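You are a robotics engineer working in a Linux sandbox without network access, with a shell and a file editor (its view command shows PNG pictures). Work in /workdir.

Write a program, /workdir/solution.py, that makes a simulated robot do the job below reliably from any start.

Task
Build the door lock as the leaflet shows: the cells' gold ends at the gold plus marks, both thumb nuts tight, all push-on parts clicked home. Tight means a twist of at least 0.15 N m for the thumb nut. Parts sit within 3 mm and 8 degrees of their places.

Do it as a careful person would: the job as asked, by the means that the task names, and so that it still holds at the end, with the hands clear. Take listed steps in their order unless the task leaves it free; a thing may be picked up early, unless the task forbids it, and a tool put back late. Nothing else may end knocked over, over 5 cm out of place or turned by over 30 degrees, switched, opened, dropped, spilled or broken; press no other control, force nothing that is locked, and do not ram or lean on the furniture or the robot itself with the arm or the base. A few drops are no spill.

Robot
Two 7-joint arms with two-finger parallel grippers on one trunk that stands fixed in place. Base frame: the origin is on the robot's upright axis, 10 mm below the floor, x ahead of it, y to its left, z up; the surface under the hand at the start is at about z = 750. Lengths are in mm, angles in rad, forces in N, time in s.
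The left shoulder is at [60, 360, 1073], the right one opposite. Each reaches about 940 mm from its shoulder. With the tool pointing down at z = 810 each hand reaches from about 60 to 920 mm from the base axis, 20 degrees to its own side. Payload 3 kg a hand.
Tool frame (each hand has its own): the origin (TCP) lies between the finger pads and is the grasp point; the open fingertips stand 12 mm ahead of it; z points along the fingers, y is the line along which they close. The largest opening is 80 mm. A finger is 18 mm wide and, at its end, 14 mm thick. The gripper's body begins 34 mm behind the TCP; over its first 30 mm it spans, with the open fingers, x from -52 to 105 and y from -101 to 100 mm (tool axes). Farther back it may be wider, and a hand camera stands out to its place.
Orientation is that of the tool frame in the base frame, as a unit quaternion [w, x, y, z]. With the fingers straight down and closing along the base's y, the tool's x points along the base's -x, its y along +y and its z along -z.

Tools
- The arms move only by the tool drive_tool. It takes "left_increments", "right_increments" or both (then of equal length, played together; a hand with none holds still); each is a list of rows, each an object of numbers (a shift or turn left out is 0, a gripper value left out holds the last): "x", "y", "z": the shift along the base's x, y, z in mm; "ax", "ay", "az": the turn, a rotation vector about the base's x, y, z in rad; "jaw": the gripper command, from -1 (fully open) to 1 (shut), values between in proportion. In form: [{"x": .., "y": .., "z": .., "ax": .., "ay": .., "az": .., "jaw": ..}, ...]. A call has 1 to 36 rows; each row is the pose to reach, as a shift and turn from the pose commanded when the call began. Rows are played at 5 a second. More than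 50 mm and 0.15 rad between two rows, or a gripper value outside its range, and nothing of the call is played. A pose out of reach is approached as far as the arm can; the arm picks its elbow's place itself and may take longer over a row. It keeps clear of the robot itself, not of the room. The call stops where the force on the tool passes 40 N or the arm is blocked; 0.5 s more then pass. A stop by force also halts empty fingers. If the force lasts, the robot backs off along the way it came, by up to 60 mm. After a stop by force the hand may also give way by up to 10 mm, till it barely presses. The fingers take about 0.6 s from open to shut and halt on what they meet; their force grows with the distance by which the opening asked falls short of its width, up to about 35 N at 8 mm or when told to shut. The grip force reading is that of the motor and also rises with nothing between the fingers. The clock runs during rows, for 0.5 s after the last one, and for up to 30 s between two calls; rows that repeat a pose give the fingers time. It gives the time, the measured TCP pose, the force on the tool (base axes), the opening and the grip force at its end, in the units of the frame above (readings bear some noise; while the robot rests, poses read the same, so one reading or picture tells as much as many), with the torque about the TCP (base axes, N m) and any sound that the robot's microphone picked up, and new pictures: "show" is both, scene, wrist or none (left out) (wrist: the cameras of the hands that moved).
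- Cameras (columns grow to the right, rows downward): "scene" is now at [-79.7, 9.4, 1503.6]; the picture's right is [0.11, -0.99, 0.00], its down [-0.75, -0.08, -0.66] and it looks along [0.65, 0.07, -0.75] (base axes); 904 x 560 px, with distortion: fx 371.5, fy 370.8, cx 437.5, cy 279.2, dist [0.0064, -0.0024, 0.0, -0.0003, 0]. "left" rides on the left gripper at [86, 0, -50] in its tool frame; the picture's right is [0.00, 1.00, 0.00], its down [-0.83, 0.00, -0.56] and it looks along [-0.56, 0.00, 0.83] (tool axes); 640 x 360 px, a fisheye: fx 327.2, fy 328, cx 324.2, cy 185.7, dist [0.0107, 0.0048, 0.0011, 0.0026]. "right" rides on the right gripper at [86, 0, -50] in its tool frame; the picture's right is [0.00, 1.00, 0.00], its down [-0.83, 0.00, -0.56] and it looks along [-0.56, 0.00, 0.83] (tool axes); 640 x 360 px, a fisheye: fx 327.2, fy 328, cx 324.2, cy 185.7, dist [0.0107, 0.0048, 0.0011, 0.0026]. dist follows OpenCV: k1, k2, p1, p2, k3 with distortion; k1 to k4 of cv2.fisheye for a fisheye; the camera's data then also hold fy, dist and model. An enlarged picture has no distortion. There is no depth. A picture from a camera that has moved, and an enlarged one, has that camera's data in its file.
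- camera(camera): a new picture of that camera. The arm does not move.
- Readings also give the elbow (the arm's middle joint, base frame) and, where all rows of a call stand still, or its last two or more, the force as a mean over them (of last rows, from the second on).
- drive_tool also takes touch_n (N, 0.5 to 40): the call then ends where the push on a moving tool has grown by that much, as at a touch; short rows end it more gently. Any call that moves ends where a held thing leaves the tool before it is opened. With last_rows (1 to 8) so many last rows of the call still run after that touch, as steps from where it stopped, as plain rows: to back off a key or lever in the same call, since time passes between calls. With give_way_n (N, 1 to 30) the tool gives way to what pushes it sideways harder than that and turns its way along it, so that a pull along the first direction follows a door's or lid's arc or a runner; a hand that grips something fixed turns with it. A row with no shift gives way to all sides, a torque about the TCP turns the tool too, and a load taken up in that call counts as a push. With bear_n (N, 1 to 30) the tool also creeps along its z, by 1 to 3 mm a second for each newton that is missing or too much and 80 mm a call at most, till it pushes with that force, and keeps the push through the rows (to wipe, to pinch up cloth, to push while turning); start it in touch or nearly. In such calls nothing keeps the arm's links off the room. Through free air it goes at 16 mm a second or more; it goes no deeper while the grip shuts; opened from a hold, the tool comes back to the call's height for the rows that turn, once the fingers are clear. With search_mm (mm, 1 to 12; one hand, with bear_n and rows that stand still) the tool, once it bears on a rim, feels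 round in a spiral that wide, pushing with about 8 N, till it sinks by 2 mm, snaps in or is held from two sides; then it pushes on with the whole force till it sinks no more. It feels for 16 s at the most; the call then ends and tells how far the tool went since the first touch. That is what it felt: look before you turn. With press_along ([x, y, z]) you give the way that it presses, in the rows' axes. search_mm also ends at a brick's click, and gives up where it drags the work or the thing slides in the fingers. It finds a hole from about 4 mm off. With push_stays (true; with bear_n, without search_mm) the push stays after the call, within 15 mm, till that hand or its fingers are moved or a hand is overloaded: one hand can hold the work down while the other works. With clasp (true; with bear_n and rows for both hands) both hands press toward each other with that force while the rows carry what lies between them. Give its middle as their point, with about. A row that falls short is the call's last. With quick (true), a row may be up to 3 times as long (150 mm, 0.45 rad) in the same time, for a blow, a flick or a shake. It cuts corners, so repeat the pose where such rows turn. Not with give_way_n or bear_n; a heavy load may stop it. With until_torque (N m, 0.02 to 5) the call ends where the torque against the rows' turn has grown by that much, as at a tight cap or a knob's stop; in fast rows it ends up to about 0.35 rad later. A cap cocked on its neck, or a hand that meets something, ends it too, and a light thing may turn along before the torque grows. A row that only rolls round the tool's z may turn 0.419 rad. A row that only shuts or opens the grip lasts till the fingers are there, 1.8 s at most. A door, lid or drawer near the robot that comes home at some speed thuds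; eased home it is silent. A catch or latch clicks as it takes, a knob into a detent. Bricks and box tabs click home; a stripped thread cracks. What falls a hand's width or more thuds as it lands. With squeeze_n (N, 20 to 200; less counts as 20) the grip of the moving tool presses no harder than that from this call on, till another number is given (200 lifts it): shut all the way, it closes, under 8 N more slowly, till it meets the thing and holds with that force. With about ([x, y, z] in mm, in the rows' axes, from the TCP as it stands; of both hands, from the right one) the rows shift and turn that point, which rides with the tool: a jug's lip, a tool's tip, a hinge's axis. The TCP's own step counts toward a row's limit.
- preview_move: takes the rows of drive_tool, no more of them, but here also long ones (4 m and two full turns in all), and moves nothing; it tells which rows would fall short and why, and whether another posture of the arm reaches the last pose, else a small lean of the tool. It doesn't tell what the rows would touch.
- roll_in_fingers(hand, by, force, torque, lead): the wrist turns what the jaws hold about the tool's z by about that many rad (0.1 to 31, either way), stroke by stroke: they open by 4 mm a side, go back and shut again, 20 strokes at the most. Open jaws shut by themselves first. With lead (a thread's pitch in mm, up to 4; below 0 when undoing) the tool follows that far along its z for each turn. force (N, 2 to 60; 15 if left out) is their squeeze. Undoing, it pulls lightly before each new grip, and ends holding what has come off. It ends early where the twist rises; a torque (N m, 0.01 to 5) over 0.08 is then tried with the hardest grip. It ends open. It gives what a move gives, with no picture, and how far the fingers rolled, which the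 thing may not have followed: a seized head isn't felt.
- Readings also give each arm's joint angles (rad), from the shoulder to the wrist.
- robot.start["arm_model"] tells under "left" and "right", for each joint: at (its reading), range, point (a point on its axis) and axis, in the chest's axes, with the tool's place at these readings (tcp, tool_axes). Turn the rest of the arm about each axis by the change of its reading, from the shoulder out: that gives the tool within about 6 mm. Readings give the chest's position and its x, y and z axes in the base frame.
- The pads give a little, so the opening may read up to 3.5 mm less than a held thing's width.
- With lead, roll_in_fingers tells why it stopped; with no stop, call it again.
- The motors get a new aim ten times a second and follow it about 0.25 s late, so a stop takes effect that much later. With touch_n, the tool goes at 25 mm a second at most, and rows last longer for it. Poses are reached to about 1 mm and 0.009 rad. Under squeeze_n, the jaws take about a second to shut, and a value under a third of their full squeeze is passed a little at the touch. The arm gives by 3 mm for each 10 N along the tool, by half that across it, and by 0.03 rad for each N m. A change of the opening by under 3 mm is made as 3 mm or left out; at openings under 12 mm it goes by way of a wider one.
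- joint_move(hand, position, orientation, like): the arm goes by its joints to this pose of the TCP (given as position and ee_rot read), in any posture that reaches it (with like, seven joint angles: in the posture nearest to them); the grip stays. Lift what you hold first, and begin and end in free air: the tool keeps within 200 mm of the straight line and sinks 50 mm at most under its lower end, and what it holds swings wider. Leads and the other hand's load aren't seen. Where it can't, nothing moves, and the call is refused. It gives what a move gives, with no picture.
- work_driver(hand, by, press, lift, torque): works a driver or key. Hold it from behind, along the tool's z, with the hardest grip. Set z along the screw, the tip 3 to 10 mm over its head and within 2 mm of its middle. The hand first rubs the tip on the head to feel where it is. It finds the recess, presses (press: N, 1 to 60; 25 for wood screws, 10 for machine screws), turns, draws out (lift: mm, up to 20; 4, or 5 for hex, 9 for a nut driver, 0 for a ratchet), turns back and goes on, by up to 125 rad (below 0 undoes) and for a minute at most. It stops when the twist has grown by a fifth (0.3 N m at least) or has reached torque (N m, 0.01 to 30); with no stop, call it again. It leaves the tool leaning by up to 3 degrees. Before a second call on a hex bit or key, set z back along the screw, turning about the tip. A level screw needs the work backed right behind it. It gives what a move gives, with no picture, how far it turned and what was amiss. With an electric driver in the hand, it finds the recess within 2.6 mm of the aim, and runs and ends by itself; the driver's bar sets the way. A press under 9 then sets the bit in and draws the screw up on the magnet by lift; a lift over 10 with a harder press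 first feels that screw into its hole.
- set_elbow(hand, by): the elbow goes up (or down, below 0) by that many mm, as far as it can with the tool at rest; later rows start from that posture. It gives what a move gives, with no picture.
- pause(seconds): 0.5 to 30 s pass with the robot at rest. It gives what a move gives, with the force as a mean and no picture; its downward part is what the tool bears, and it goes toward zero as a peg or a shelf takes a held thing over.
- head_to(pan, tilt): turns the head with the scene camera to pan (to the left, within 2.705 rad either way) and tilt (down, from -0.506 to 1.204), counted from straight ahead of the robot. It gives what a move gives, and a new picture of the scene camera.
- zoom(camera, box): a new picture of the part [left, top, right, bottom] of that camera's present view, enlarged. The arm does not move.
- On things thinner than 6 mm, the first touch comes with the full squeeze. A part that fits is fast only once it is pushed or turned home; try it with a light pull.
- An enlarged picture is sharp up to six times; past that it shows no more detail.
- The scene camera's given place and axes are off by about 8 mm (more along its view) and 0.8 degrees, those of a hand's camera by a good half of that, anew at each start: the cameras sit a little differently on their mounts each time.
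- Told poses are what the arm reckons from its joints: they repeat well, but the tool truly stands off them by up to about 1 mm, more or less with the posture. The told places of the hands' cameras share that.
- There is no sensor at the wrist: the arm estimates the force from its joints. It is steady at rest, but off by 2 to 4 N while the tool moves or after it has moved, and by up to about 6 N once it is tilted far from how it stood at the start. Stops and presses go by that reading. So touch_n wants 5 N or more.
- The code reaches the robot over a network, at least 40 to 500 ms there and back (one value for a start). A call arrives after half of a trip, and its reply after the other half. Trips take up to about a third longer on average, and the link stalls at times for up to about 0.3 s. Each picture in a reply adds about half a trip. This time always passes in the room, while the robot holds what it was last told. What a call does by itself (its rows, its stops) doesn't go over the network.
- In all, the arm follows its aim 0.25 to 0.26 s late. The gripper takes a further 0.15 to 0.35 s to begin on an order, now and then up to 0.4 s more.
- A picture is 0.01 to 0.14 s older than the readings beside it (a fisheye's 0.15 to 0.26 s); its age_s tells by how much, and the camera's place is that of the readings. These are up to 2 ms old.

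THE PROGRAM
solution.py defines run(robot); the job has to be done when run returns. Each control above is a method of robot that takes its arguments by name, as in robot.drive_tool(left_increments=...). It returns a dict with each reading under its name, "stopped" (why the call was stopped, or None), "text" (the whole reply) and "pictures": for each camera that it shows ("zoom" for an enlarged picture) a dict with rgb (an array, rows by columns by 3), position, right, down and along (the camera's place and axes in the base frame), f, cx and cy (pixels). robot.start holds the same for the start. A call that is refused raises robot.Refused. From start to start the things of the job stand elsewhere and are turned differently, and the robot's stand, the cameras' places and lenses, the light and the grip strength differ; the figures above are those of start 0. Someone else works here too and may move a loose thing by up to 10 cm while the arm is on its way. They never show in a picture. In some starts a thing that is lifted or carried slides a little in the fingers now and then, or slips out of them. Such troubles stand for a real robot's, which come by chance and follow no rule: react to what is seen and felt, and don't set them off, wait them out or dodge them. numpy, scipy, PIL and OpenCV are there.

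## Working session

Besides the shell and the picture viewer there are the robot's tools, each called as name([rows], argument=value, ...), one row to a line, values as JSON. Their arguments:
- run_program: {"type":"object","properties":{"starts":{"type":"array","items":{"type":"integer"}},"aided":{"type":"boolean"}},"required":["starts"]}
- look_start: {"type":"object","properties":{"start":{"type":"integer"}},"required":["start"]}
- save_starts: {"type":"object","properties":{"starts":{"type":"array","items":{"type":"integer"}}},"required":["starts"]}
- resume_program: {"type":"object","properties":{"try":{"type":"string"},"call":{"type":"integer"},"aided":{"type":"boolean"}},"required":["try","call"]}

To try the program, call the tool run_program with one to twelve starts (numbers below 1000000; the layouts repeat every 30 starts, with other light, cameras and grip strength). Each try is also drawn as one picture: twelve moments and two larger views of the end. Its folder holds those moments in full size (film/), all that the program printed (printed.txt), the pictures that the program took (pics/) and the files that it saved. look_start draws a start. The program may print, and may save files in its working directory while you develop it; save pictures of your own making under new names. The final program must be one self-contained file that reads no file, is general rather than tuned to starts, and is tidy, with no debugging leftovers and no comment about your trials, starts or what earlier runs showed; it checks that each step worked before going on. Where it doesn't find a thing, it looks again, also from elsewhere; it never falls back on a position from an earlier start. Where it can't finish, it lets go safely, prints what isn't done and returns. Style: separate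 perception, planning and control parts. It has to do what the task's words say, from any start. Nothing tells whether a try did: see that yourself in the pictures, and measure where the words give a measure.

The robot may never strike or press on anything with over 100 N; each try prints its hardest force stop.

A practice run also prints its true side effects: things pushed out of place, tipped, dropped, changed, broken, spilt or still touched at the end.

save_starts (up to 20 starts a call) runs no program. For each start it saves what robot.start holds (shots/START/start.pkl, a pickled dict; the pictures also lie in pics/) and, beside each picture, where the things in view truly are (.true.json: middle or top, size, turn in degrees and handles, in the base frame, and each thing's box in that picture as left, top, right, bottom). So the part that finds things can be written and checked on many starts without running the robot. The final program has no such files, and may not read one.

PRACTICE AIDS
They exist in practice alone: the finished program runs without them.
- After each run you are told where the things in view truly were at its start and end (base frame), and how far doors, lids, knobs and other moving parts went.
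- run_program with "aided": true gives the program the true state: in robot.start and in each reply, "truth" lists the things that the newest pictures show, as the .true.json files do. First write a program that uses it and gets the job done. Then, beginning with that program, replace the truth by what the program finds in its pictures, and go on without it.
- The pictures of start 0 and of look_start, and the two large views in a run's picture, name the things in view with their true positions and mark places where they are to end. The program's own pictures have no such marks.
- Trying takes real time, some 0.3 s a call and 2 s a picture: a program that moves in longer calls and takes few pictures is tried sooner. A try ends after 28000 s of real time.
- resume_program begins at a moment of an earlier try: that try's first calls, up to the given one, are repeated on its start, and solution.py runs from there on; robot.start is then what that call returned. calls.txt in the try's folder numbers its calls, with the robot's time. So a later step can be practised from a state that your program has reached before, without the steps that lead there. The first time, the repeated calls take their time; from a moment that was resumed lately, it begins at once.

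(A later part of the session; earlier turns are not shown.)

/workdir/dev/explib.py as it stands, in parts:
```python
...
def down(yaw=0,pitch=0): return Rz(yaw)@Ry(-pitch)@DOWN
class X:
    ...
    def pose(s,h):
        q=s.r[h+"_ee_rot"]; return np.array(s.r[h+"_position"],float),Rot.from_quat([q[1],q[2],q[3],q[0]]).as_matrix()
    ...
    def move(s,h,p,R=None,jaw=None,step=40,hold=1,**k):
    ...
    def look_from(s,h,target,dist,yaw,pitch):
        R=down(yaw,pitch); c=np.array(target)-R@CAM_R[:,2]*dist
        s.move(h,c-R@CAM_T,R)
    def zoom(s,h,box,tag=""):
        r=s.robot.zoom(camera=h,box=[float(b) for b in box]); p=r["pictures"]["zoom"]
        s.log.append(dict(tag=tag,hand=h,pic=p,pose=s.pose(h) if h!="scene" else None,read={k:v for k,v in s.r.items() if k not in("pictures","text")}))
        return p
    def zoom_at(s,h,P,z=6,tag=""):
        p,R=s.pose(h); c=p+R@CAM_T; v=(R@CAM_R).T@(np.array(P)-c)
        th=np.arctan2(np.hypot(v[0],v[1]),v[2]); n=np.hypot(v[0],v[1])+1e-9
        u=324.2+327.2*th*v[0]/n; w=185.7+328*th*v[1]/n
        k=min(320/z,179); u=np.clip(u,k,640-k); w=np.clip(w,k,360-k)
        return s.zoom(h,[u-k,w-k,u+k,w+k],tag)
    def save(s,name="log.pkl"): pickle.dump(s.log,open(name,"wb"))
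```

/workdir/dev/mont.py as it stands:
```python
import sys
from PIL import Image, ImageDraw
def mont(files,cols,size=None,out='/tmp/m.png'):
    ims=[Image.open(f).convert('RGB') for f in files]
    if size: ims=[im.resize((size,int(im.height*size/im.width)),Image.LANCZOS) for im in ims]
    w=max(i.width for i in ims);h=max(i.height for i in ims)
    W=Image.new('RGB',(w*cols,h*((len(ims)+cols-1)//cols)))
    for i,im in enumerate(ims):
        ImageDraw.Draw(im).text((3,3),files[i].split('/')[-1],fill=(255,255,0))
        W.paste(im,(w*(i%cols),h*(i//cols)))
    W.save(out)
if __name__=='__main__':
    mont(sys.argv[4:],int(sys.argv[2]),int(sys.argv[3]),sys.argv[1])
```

View /tmp/a.png

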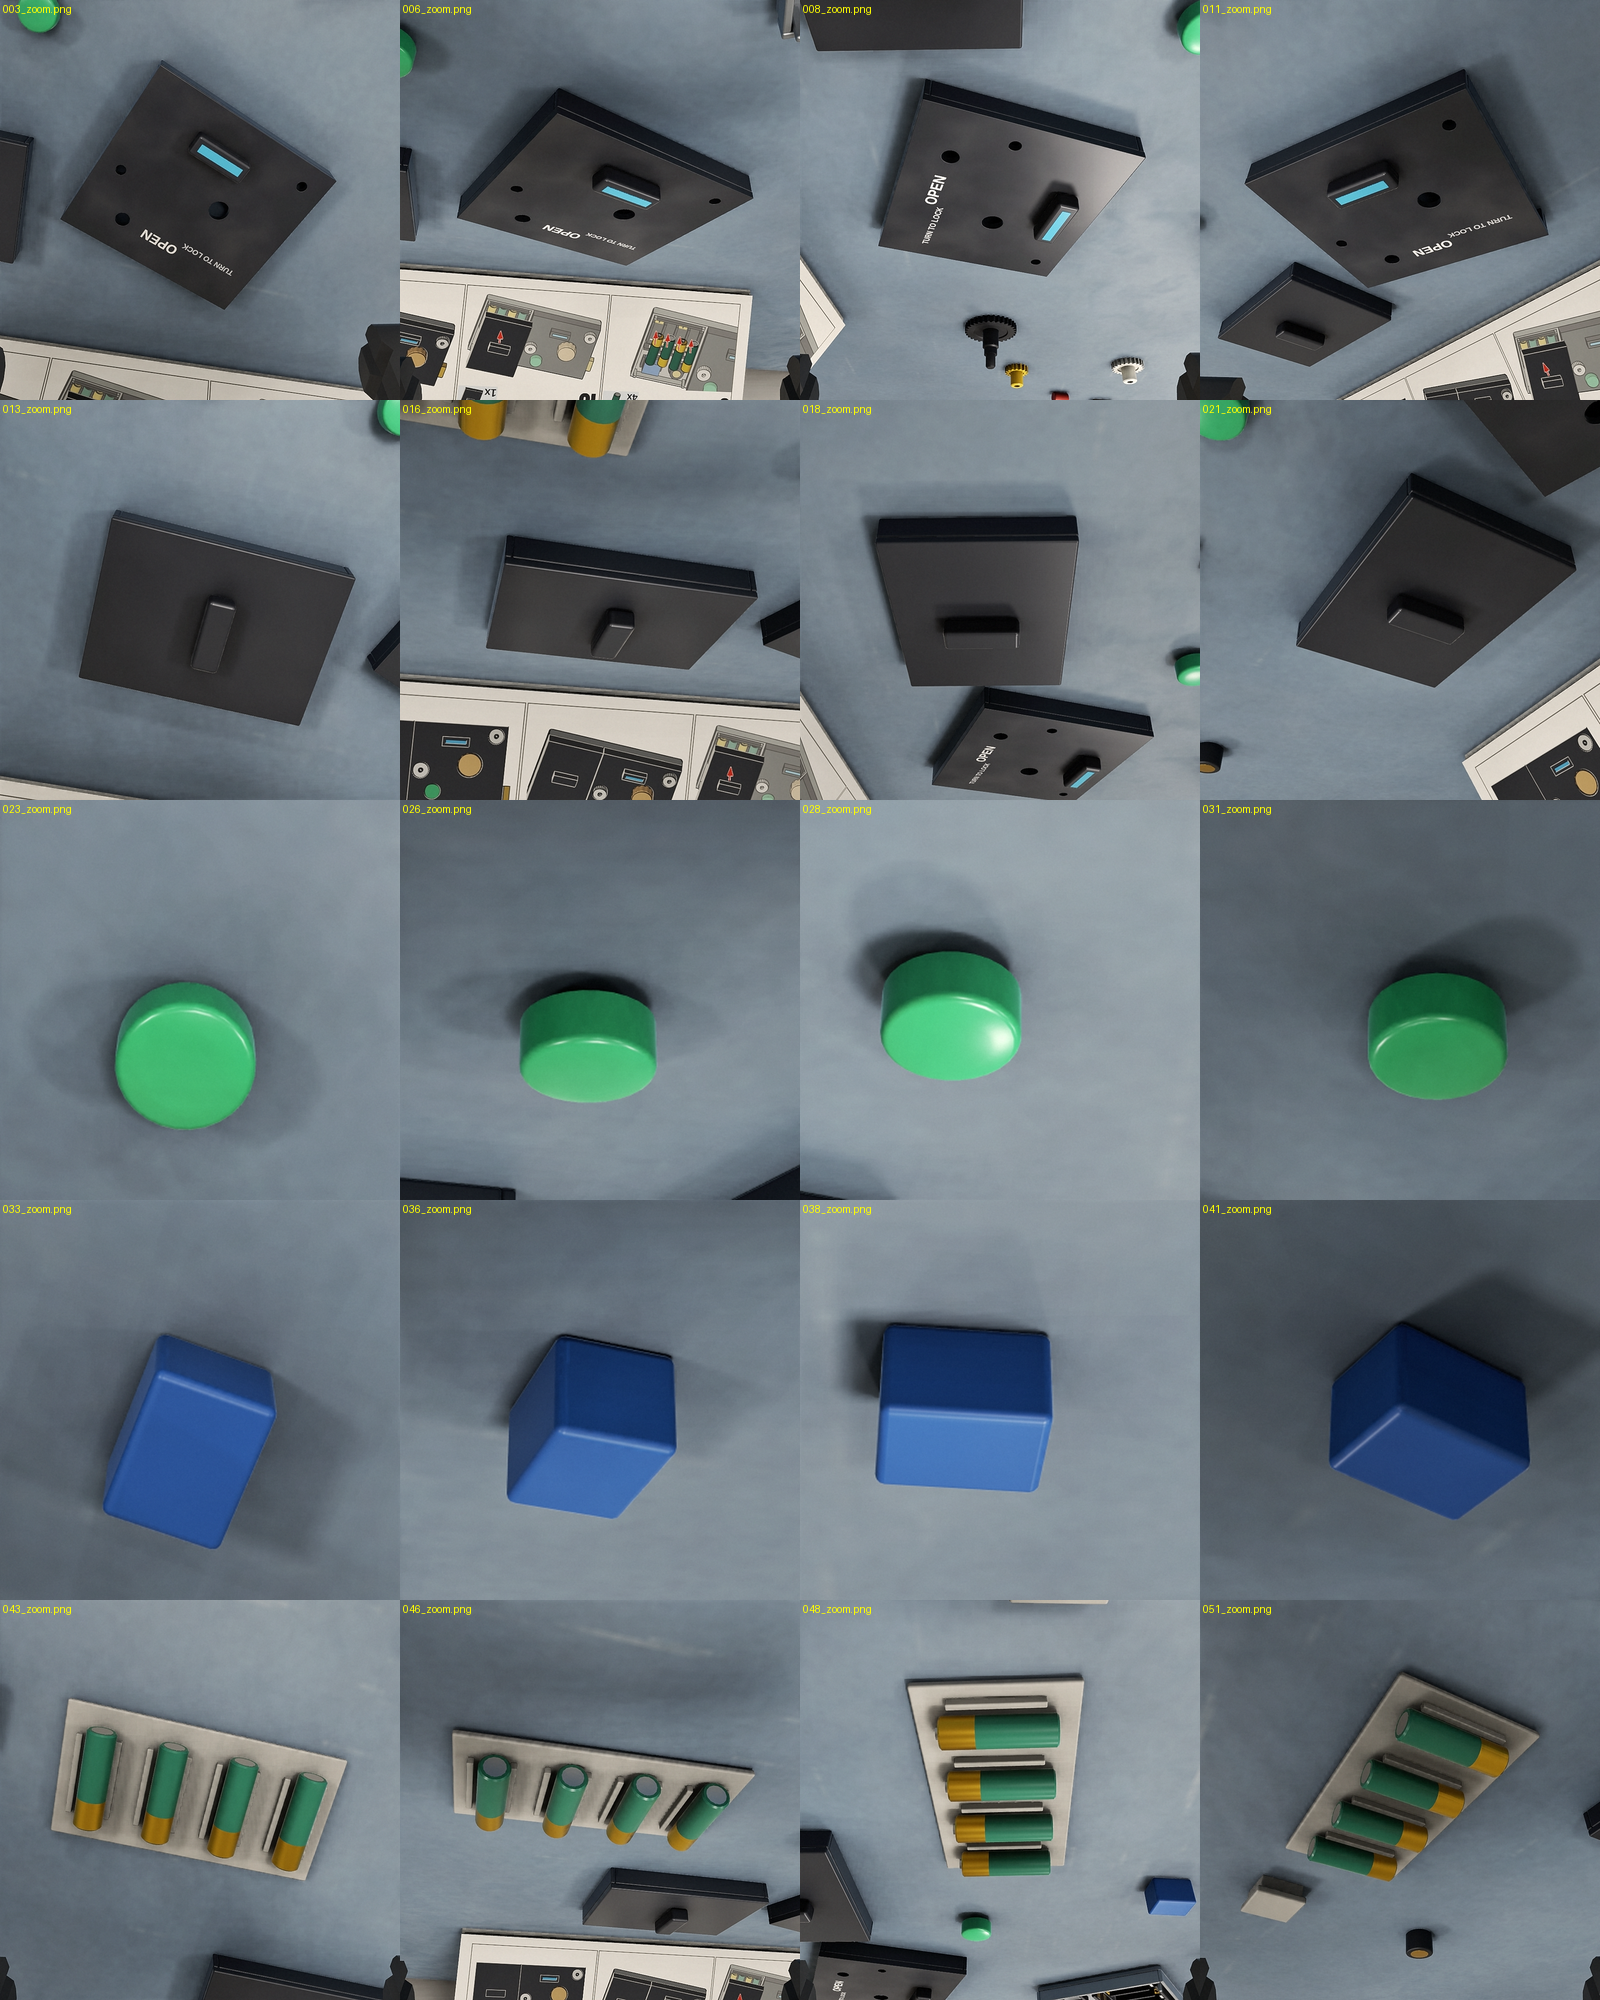

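View /tmp/b.png

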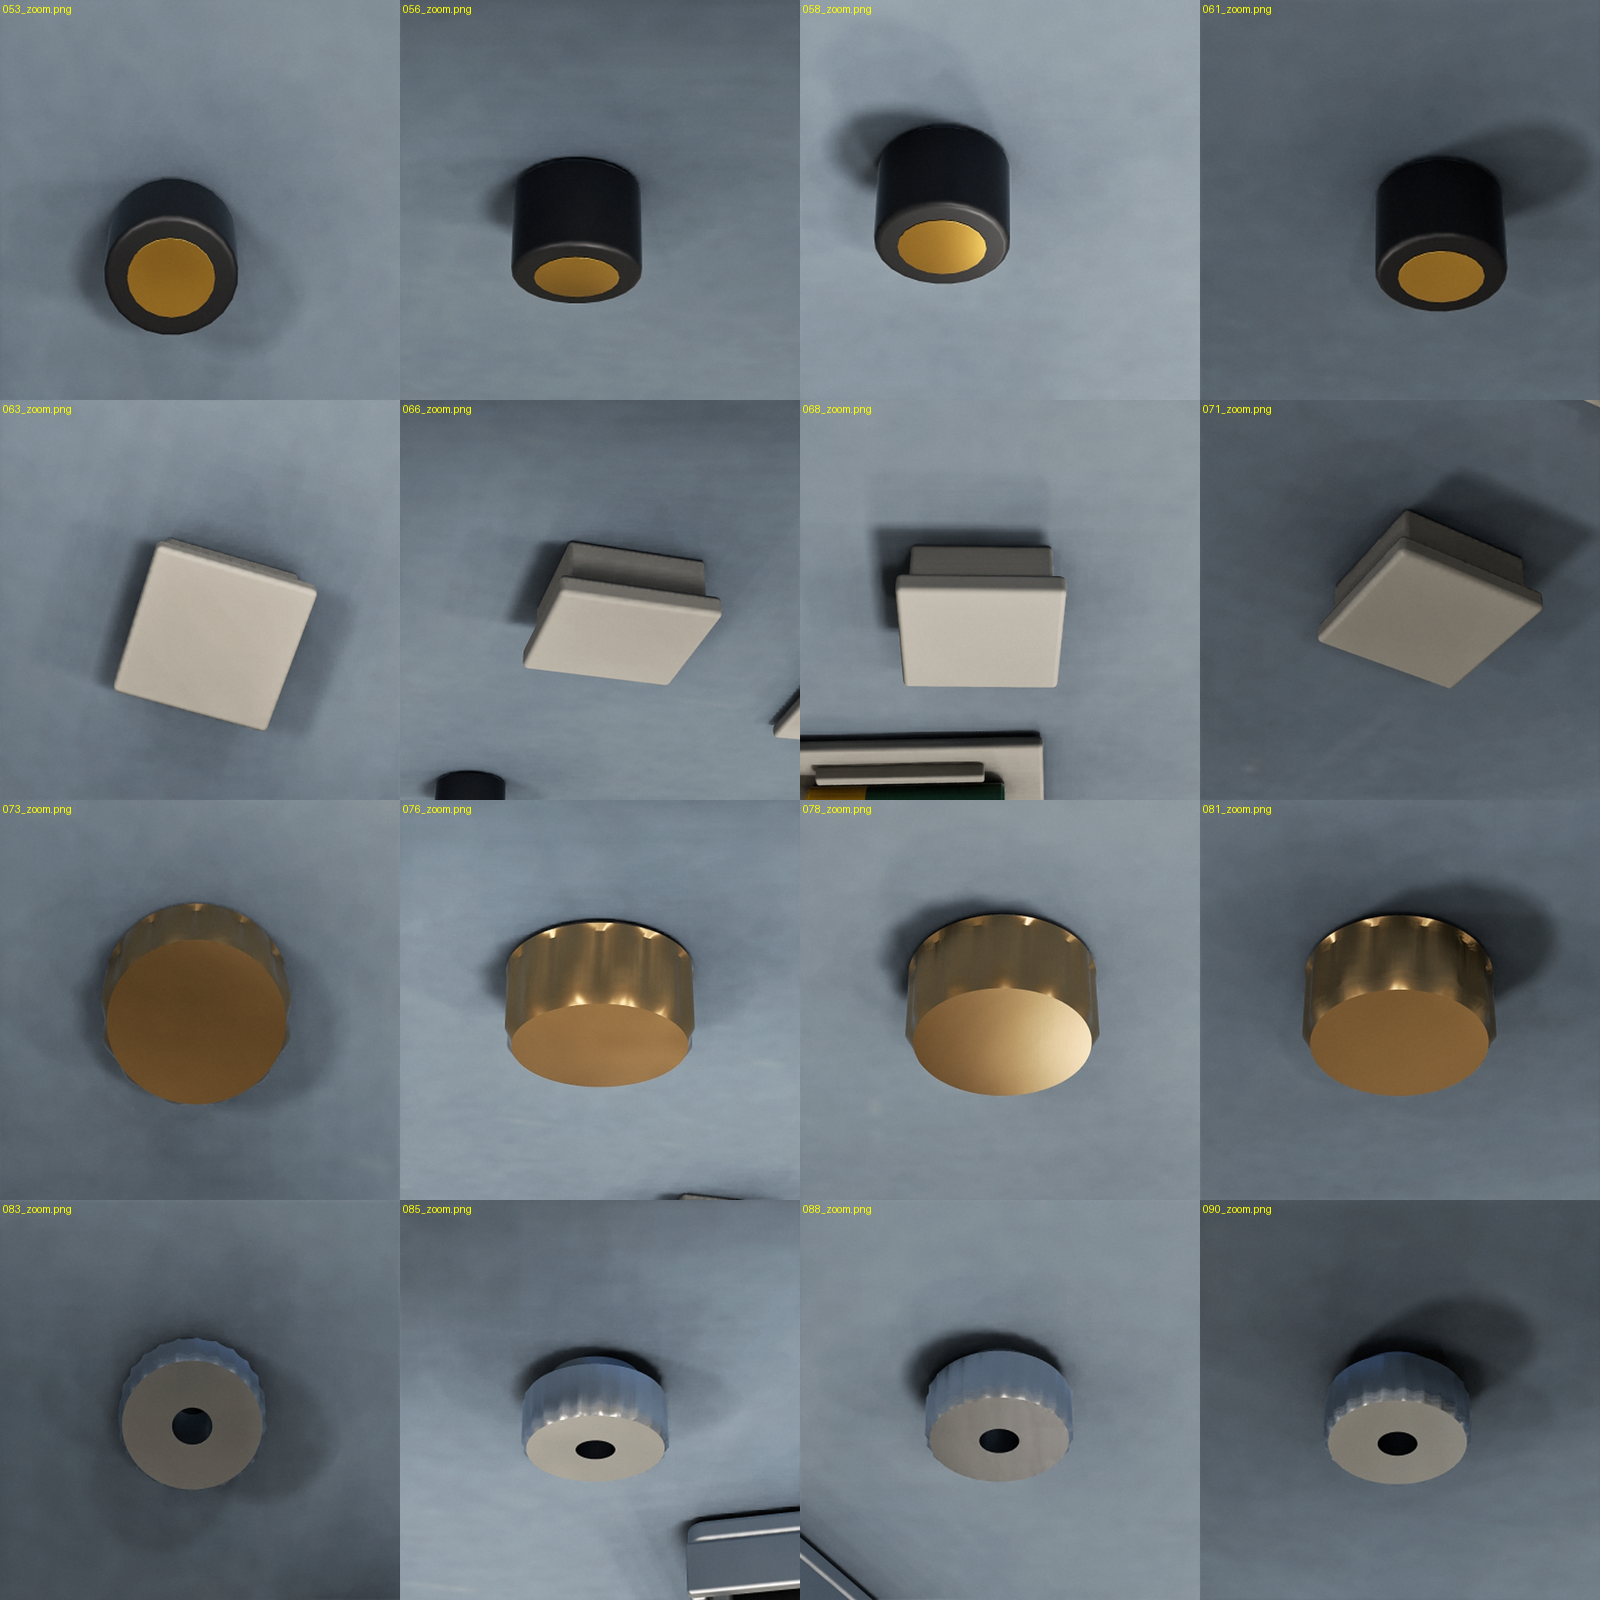

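```bash
cd /workdir
cat > dev/e4.py << 'EOF'
def run(robot):
    x=X(robot)
    C=np.array([573,105,757.]); ex=np.array([np.cos(np.radians(-66)),np.sin(np.radians(-66)),0]); ey=np.array([-ex[1],ex[0],0])
    for h,o,park in (("left","right",[464,-437,1092]),("right","left",[430,470,1045])):
        x.move(o,park,down())
        for yaw,pitch,d in ((0,-0.596,260),(0,0,230),(1.57,0,230),(-1.57,0,230),(0.4,0.5,240),(2.6 if h=="right" else -2.6,0,230),(-0.8,-0.3,330)):
            x.look_from(h,C,d,yaw,pitch)
            x.zoom_at(h,C,640/(327*230/d),tag="case")
            if h=="left":
              for k in (-62,0,62):
                x.zoom_at(h,C+ex*k,640/(327*120/d),tag="casepart")
        x.look_from(h,C,300,0,0)
        for jaw in (-1,0,0.7,1):
            x.move(h,x.pose(h)[0],jaw=jaw,hold=6)
            print(jaw,x.r[h+"_width"],x.r[h+"_grasp_force"])
            w=x.r[h+"_width"]/2
            p,R=x.pose(h)
            x.zoom(h,[144,0,504,360],tag="fing")
            for sg in (-1,1):
                if jaw<0.5 or sg==1: x.zoom_at(h,p+R@np.array([0,sg*(w+5)*(jaw<0.5),0]),4,tag="finger")
        x.move(h,x.pose(h)[0],jaw=-1,hold=3)
    x.save()
EOF
cat dev/explib.py dev/e4.py > solution.py
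```

```text
(no output)
```

run_program(starts=[0])

```text
start 0: the program ran to its end; ended at 96 s after 83 calls; force stops 0; side effects: none; picture: runs/008_start0/film.png
truly, at the start (base frame, mm): door lock case middle [573.0, 105.0, 768.0], turned -66.0 degrees; steel deadbolt middle [707.0, 404.0, 759.0], turned 76.0 degrees; black spindle gear middle [807.0, 176.0, 767.0], turned 141.0 degrees; white drive gear middle [685.0, 266.0, 758.0], turned -77.0 degrees; yellow worm gear middle [790.0, 269.0, 758.0], turned -149.0 degrees; green circuit board middle [526.0, 430.0, 755.0], turned 6.0 degrees; gear cover middle [788.0, 0.0, 761.0], turned -114.0 degrees; penlight cell middle [678.0, -182.0, 760.0], turned -92.0 degrees; penlight cell middle [677.0, -214.0, 760.0], turned -92.0 degrees; penlight cell middle [676.0, -246.0, 760.0], turned -92.0 degrees; penlight cell middle [675.0, -278.0, 760.0], turned -92.0 degrees; small motor middle [514.0, 277.0, 757.0], turned -116.0 degrees; red heat sensor middle [747.0, 346.0, 755.0], turned -23.0 degrees; thumb nut middle [524.0, -30.0, 755.0], turned 90.0 degrees; thumb nut middle [404.0, -231.0, 755.0], turned -156.0 degrees; bronze knob middle [541.0, -398.0, 757.0], turned -139.0 degrees
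truly, at the end (base frame, mm): door lock case middle [573.0, 105.0, 768.0], turned -66.0 degrees; steel deadbolt middle [707.0, 404.0, 759.0], turned 76.0 degrees; black spindle gear middle [807.0, 176.0, 767.0], turned 141.0 degrees; white drive gear middle [685.0, 266.0, 758.0], turned -77.0 degrees; yellow worm gear middle [790.0, 269.0, 758.0], turned -149.0 degrees; green circuit board middle [526.0, 430.0, 755.0], turned 6.0 degrees; gear cover middle [788.0, 0.0, 761.0], turned -114.0 degrees; penlight cell middle [678.0, -182.0, 760.0], turned -92.0 degrees; penlight cell middle [677.0, -214.0, 760.0], turned -92.0 degrees; penlight cell middle [676.0, -246.0, 760.0], turned -92.0 degrees; penlight cell middle [675.0, -278.0, 760.0], turned -92.0 degrees; small motor middle [514.0, 277.0, 757.0], turned -116.0 degrees; red heat sensor middle [747.0, 346.0, 755.0], turned -23.0 degrees; thumb nut middle [524.0, -30.0, 755.0], turned 90.0 degrees; thumb nut middle [404.0, -231.0, 755.0], turned -156.0 degrees; bronze knob middle [541.0, -398.0, 757.0], turned -139.0 degrees
-1 80.0 0.0
0 40.0 0.1
0.7 12.2 0.1
1 0.0 27.8
short right [616. 105. 927.] 26.8 0.027 clock: 57.1
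left_position: [429.7, 470.5, 1045.4]
left_ee_rot: [-0.002, -0.001, 1.0, -0.001]
left_ft_force: [-0.3, -0.8, -0.1]
left_moment: [0.17, -0.1, -0.13]
left_width: 79.7
left_grasp_force: 0.0
left_joint angles: [-0.305, -0.466, 0.014, 2.613, 0.007, 1.0, -0.293]
left_elbow: [-4.9, 337.9, 1391.
short right [553. 126. 999.] 22.7 0.514 clock: 81.3
left_position: [430.4, 469.8, 1045.1]
left_ee_rot: [-0.002, -0.001, 1.0, -0.001]
left_ft_force: [0.0, -1.2, -0.4]
left_moment: [0.3, 0.13, 0.08]
left_width: 79.7
left_grasp_force: 0.1
left_joint angles: [-0.304, -0.466, 0.016, 2.611, 0.007, 1.0, -0.293]
left_elbow: [-4.9, 337.9, 1391.9]

short right [491. 105. 955.] 77.5 1.337 clock: 82.3
left_position: [430.0, 470.2, 1045.1]
left_ee_rot: [-0.002, -0.001, 1.0, -0.001]
left_ft_force: [-0.9, -1.9, -1.1]
left_moment: [0.28, -0.05, -0.12]
left_width: 79.7
left_grasp_force: 0.1
left_joint angles: [-0.304, -0.466, 0.014, 2.613, 0.007, 1.0, -0.293]
left_elbow: [-4.9, 337.9, 1391
-1 80.0 0.0
0 40.0 0.2
0.7 12.2 0.1
1 0.0 27.1
```

```bash
cd /workdir; R=runs/008_start0; cat $R/printed.txt | head -40; python3 dev/mont.py /tmp/a.png 2 0 $(ls $R/pics/*zoom.png | sed -n '1,4p');  python3 dev/mont.py /tmp/b.png 4 400 $(ls $R/pics/*zoom.png | sed -n '29,38p'); ls $R
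```

```text
-1 80.0 0.0
0 40.0 0.1
0.7 12.2 0.1
1 0.0 27.8
short right [616. 105. 927.] 26.8 0.027 clock: 57.1
left_position: [429.7, 470.5, 1045.4]
left_ee_rot: [-0.002, -0.001, 1.0, -0.001]
left_ft_force: [-0.3, -0.8, -0.1]
left_moment: [0.17, -0.1, -0.13]
left_width: 79.7
left_grasp_force: 0.0
left_joint angles: [-0.305, -0.466, 0.014, 2.613, 0.007, 1.0, -0.293]
left_elbow: [-4.9, 337.9, 1391.
short right [553. 126. 999.] 22.7 0.514 clock: 81.3
left_position: [430.4, 469.8, 1045.1]
left_ee_rot: [-0.002, -0.001, 1.0, -0.001]
left_ft_force: [0.0, -1.2, -0.4]
left_moment: [0.3, 0.13, 0.08]
left_width: 79.7
left_grasp_force: 0.1
left_joint angles: [-0.304, -0.466, 0.016, 2.611, 0.007, 1.0, -0.293]
left_elbow: [-4.9, 337.9, 1391.9]

short right [491. 105. 955.] 77.5 1.337 clock: 82.3
left_position: [430.0, 470.2, 1045.1]
left_ee_rot: [-0.002, -0.001, 1.0, -0.001]
left_ft_force: [-0.9, -1.9, -1.1]
left_moment: [0.28, -0.05, -0.12]
left_width: 79.7
left_grasp_force: 0.1
left_joint angles: [-0.304, -0.466, 0.014, 2.613, 0.007, 1.0, -0.293]
left_elbow: [-4.9, 337.9, 1391
-1 80.0 0.0
0 40.0 0.2
0.7 12.2 0.1
1 0.0 27.1
calls.txt
film
film.png
log.pkl
pics
printed.txt
solution.py
```

View /tmp/a.png

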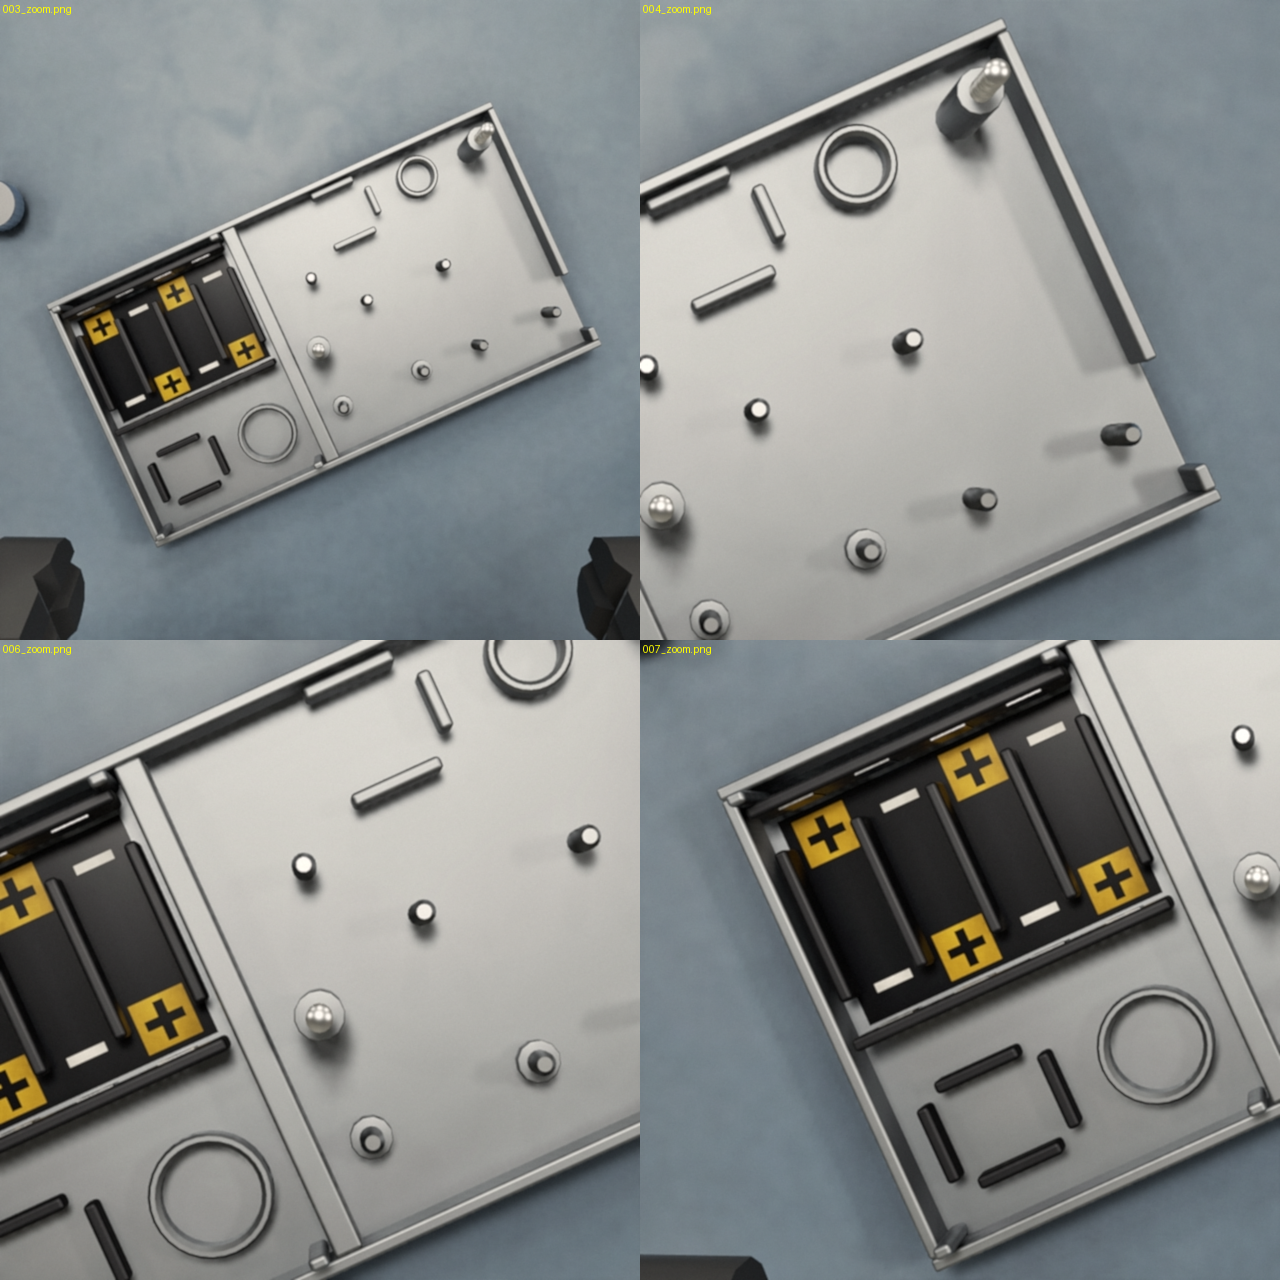

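View /tmp/b.png

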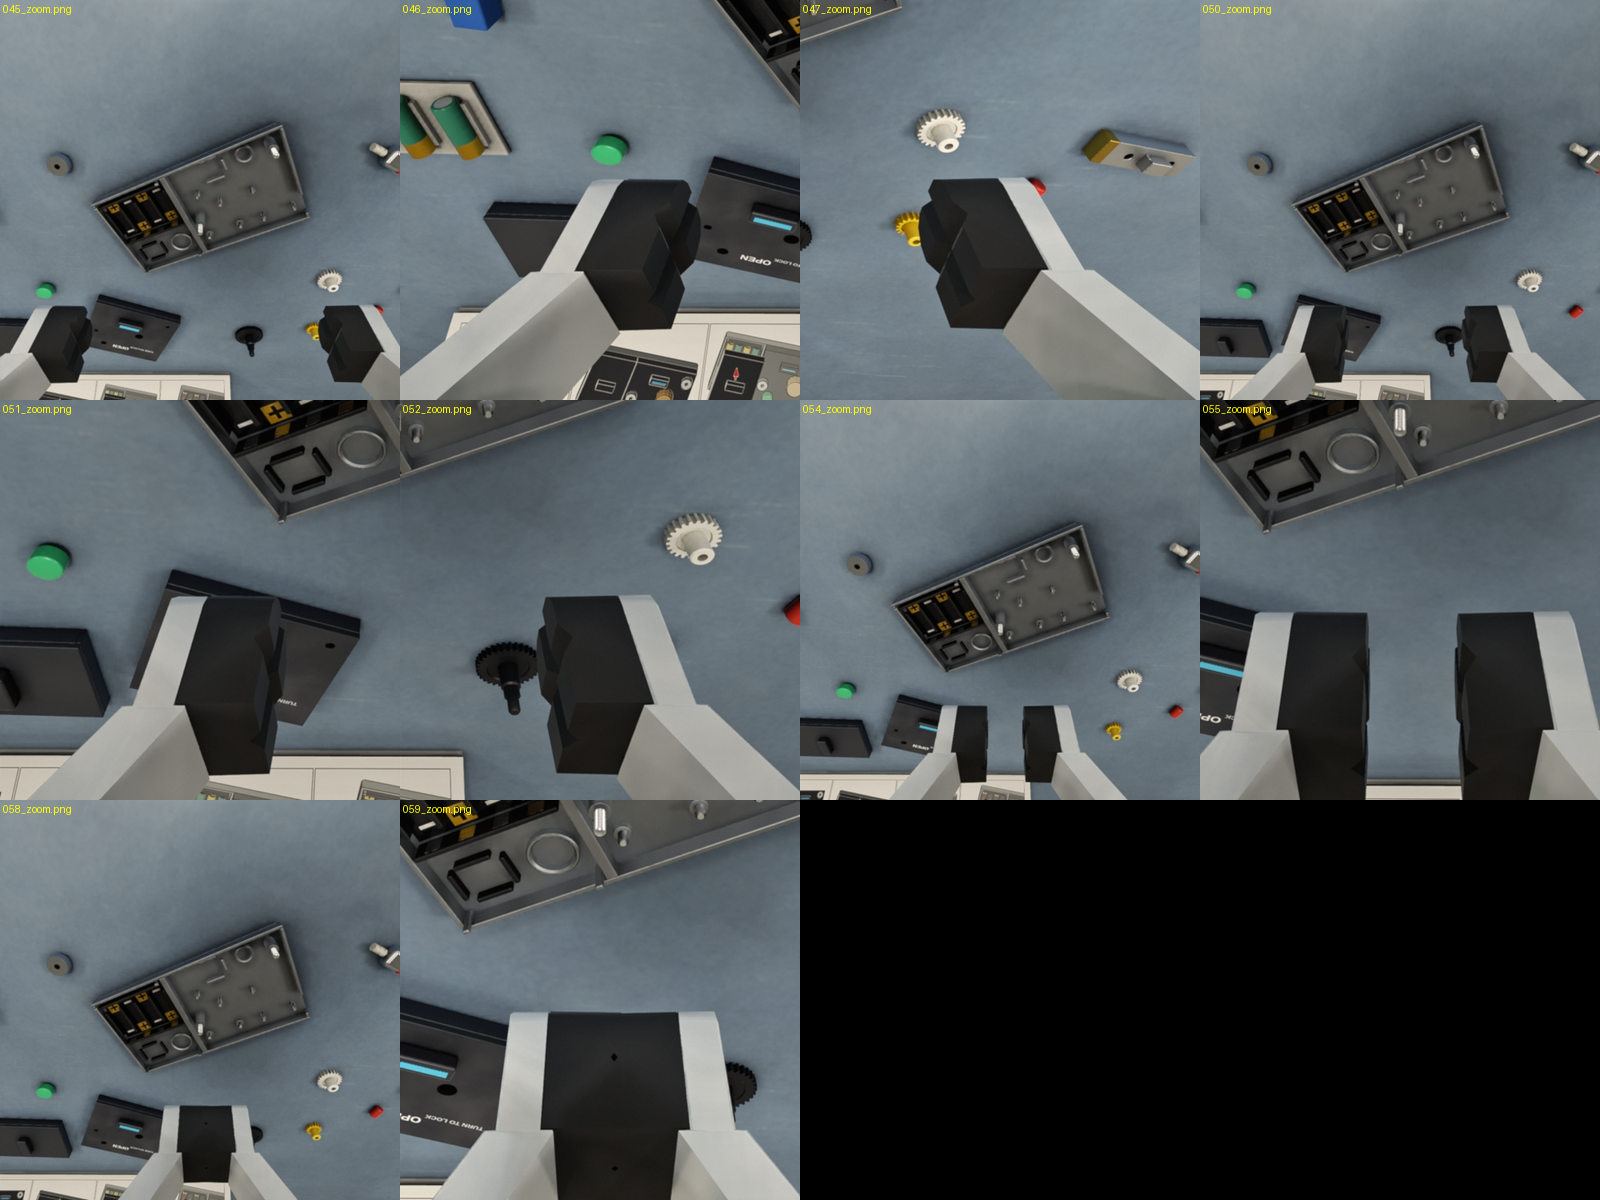

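```bash
cd /workdir && cat > dev/cal0.py << 'EOF'
import pickle,numpy as np,cv2
from scipy.optimize import least_squares
from scipy.spatial.transform import Rotation as Rot
np.set_printoptions(precision=3,suppress=True,linewidth=150)
L=pickle.load(open('runs/008_start0/log.pkl','rb'))
def cam(p,c=None):
    R=np.array([p['right'],p['down'],p['along']]).T; U,_,V=np.linalg.svd(R); R=U@V; t=np.array(p['position'],float)
    if c is not None: t=t+R@c[:3]; R=R@Rot.from_rotvec(c[3:6]).as_matrix()
    return t,R
def proj(p,X,c=None):
    t,R=cam(p,c); v=(X-t)@R
    return v[...,:2]/v[...,2:]*p['f']+[p['cx'],p['cy']]
def back(p,uv,z,c=None):
    t,R=cam(p,c); d=R@np.r_[(np.array(uv)-[p['cx'],p['cy']])/p['f'],1]; return t+d*(z-t[2])/d[2]
if __name__=='__main__':
  for e in L[:30:4]:
    t,R=cam(e['pic']); p,Rt=e['pose']; print(Rt.T@(t-p),(Rt.T@R).ravel())
  obs=[]
  for i,e in enumerate(L):
    if not e['tag'].startswith('case'): continue
    im=e['pic']['rgb'].astype(np.float32); r,g,b=im[...,0],im[...,1],im[...,2]
    m=((r-b>40)&(r>1.6*b)&(g>1.3*b)).astype(np.uint8)
    cs,h=cv2.findContours(m,cv2.RETR_CCOMP,cv2.CHAIN_APPROX_NONE)
    for k,c in enumerate(cs):
        if h[0][k][3]>=0 and cv2.contourArea(c)>30:
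            M=cv2.moments(c); uv=np.array([M['m10'],M['m01']])/M['m00']
            X=back(e['pic'],uv,755); obs.append((i,uv,X,cv2.contourArea(c)/cv2.contourArea(cs[h[0][k][3]])))
  P=[]
  O=[]
  for i,uv,X,a in obs:
    if not 0.17<a<0.33: continue
    j=[k for k,q in enumerate(P) if np.linalg.norm(q-X)<12]
    if not j: P.append(X); j=[len(P)-1]
    O.append((i,uv,j[0]))
  print(len(O),np.array(P))
  def res(x):
    r=[]
    for i,uv,j in O:
        e=L[i]; c=x[:6] if e['hand']=='left' else x[6:12]
        r.append((proj(e['pic'],x[12:].reshape(-1,3)[j],c)-uv)/e['pic']['f']*230)
    return np.r_[np.ravel(r),x[:12]*np.tile([.02]*3+[10]*3,2)]
  s=least_squares(res,np.r_[np.zeros(12),np.ravel(P)],loss='soft_l1',f_scale=0.3)
  print(s.x[:6],s.x[6:12]); print(s.x[12:].reshape(-1,3))
  r=res(s.x)[:-12].reshape(-1,2)
  for i in sorted(set(o[0] for o in O)): print(i,L[i]['hand'],np.mean([r[k] for k,o in enumerate(O) if o[0]==i],0))
  pickle.dump(dict(left=s.x[:6],right=s.x[6:12]),open('dev/cal0.pkl','wb'))
EOF
python3 dev/cal0.py
```

```text
[ 85.485  -1.145 -49.619] [-0.    -0.827 -0.562  1.    -0.     0.    -0.    -0.562  0.827]
[ 85.603  -0.658 -49.1  ] [-0.002 -0.828 -0.561  1.    -0.002 -0.001 -0.    -0.561  0.828]
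[ 85.494  -1.205 -49.306] [-0.001 -0.827 -0.563  1.    -0.001 -0.001  0.    -0.563  0.827]
[ 85.673  -1.068 -49.374] [-0.    -0.827 -0.562  1.    -0.001  0.    -0.001 -0.562  0.827]
[ 85.424  -1.113 -49.269] [-0.001 -0.828 -0.561  1.     0.    -0.003  0.003 -0.561  0.828]
[ 85.517  -0.862 -49.453] [-0.001 -0.827 -0.562  1.    -0.001 -0.    -0.    -0.562  0.827]
[ 85.125  -1.01  -49.834] [-0.001 -0.827 -0.562  1.    -0.002  0.001 -0.002 -0.562  0.827]
[ 85.5    -0.829 -49.358] [-0.001 -0.827 -0.562  1.    -0.001 -0.001  0.001 -0.562  0.827]
37 [[584.542  73.738 755.   ]
 [598.466  43.153 755.   ]
 [574.833  13.901 755.   ]
 [560.912  44.489 755.   ]]
[ 0.284 -2.359 -6.563 -0.004 -0.003  0.002] [  3.788  -2.469 -13.928   0.003  -0.011   0.003]
[[583.644  71.85  753.576]
 [597.913  40.311 753.417]
 [573.328  10.281 753.279]
 [559.186  41.795 753.623]]
2 left [-0.282  0.037]
3 left [-0.182 -0.025]
6 left [0.067 0.335]
8 left [ 0.119 -0.004]
10 left [-0.002 -0.102]
11 left [-0.056  0.001]
14 left [0.147 0.091]
15 left [0.102 0.042]
22 left [ 0.017 -0.127]
23 left [-0.113 -0.138]
26 left [0.118 0.002]
27 left [ 0.121 -0.001]
38 right [0.115 0.043]
40 right [-0.043 -0.059]
41 right [-0.62  -0.483]
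42 right [0.326 0.002]
43 right [0.126 0.409]
44 right [-0.128  0.02 ]
```

```bash
cd /workdir && cat > dev/ortho.py << 'EOF'
import sys; sys.path.insert(0,'dev')
from cal0 import *
def plane_img(p,c,org,U,V,ur,vr,ppm,grid=10,gain=1.0):
    us=np.arange(ur[0],ur[1],1/ppm); vs=np.arange(vr[1],vr[0],-1/ppm)
    X=org+us[None,:,None]*U+vs[:,None,None]*V
    uv=proj(p,X,c).astype(np.float32)
    im=cv2.remap(p['rgb'],uv[...,0],uv[...,1],cv2.INTER_CUBIC)
    im=(255*(im/255.)**(1/gain)).astype(np.uint8)
    ov=im.copy()
    for u in np.arange(np.ceil(ur[0]/grid)*grid,ur[1],grid):
        k=int(round((u-ur[0])*ppm)); cv2.line(ov,(k,0),(k,len(vs)),(255,0,255),1); cv2.putText(im,'%g'%u,(k+2,10),0,0.35,(255,255,0),1)
    for v in np.arange(np.ceil(vr[0]/grid)*grid,vr[1],grid):
        k=int(round((vr[1]-v)*ppm)); cv2.line(ov,(0,k),(len(us),k),(255,0,255),1); cv2.putText(im,'%g'%v,(1,k-2),0,0.35,(255,255,0),1)
    return cv2.addWeighted(im,0.7,ov,0.3,0)
if __name__=='__main__':
    C=pickle.load(open('dev/cal0.pkl','rb'))
    s=0.938; a=np.radians(-65.7); U=np.array([np.cos(a),np.sin(a),0])*s; V=np.array([-np.sin(a),np.cos(a),0])*s
    o=np.array([573,105,749.4])
    A=plane_img(L[1]['pic'],C['left'],o+[0,0,4*s],U,V,(-112,-35),(-65,65),7)
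    B=plane_img(L[2]['pic'],C['left'],o+[0,0,4*s],U,V,(-35,30),(-65,65),7)
    D=plane_img(L[3]['pic'],C['left'],o+[0,0,4*s],U,V,(30,112),(-65,65),7)
    cv2.imwrite('/tmp/a.png',np.hstack([A,B,D])[...,::-1])
    for i in (1,2,3): print((cam(L[i]['pic'],C['left'])[0]-o)@np.array([U,V,[0,0,s]]).T/s/s)
EOF
python3 dev/ortho.py;  R=runs/008_start0; python3 dev/mont.py /tmp/b.png 2 0 $(ls $R/pics/*zoom.png | sed -n '18p;20p;22p;24p')
```

```text
[ -0.381  -1.896 291.641]
[ -0.479  -1.854 291.64 ]
[ -0.48   -1.854 291.64 ]
```

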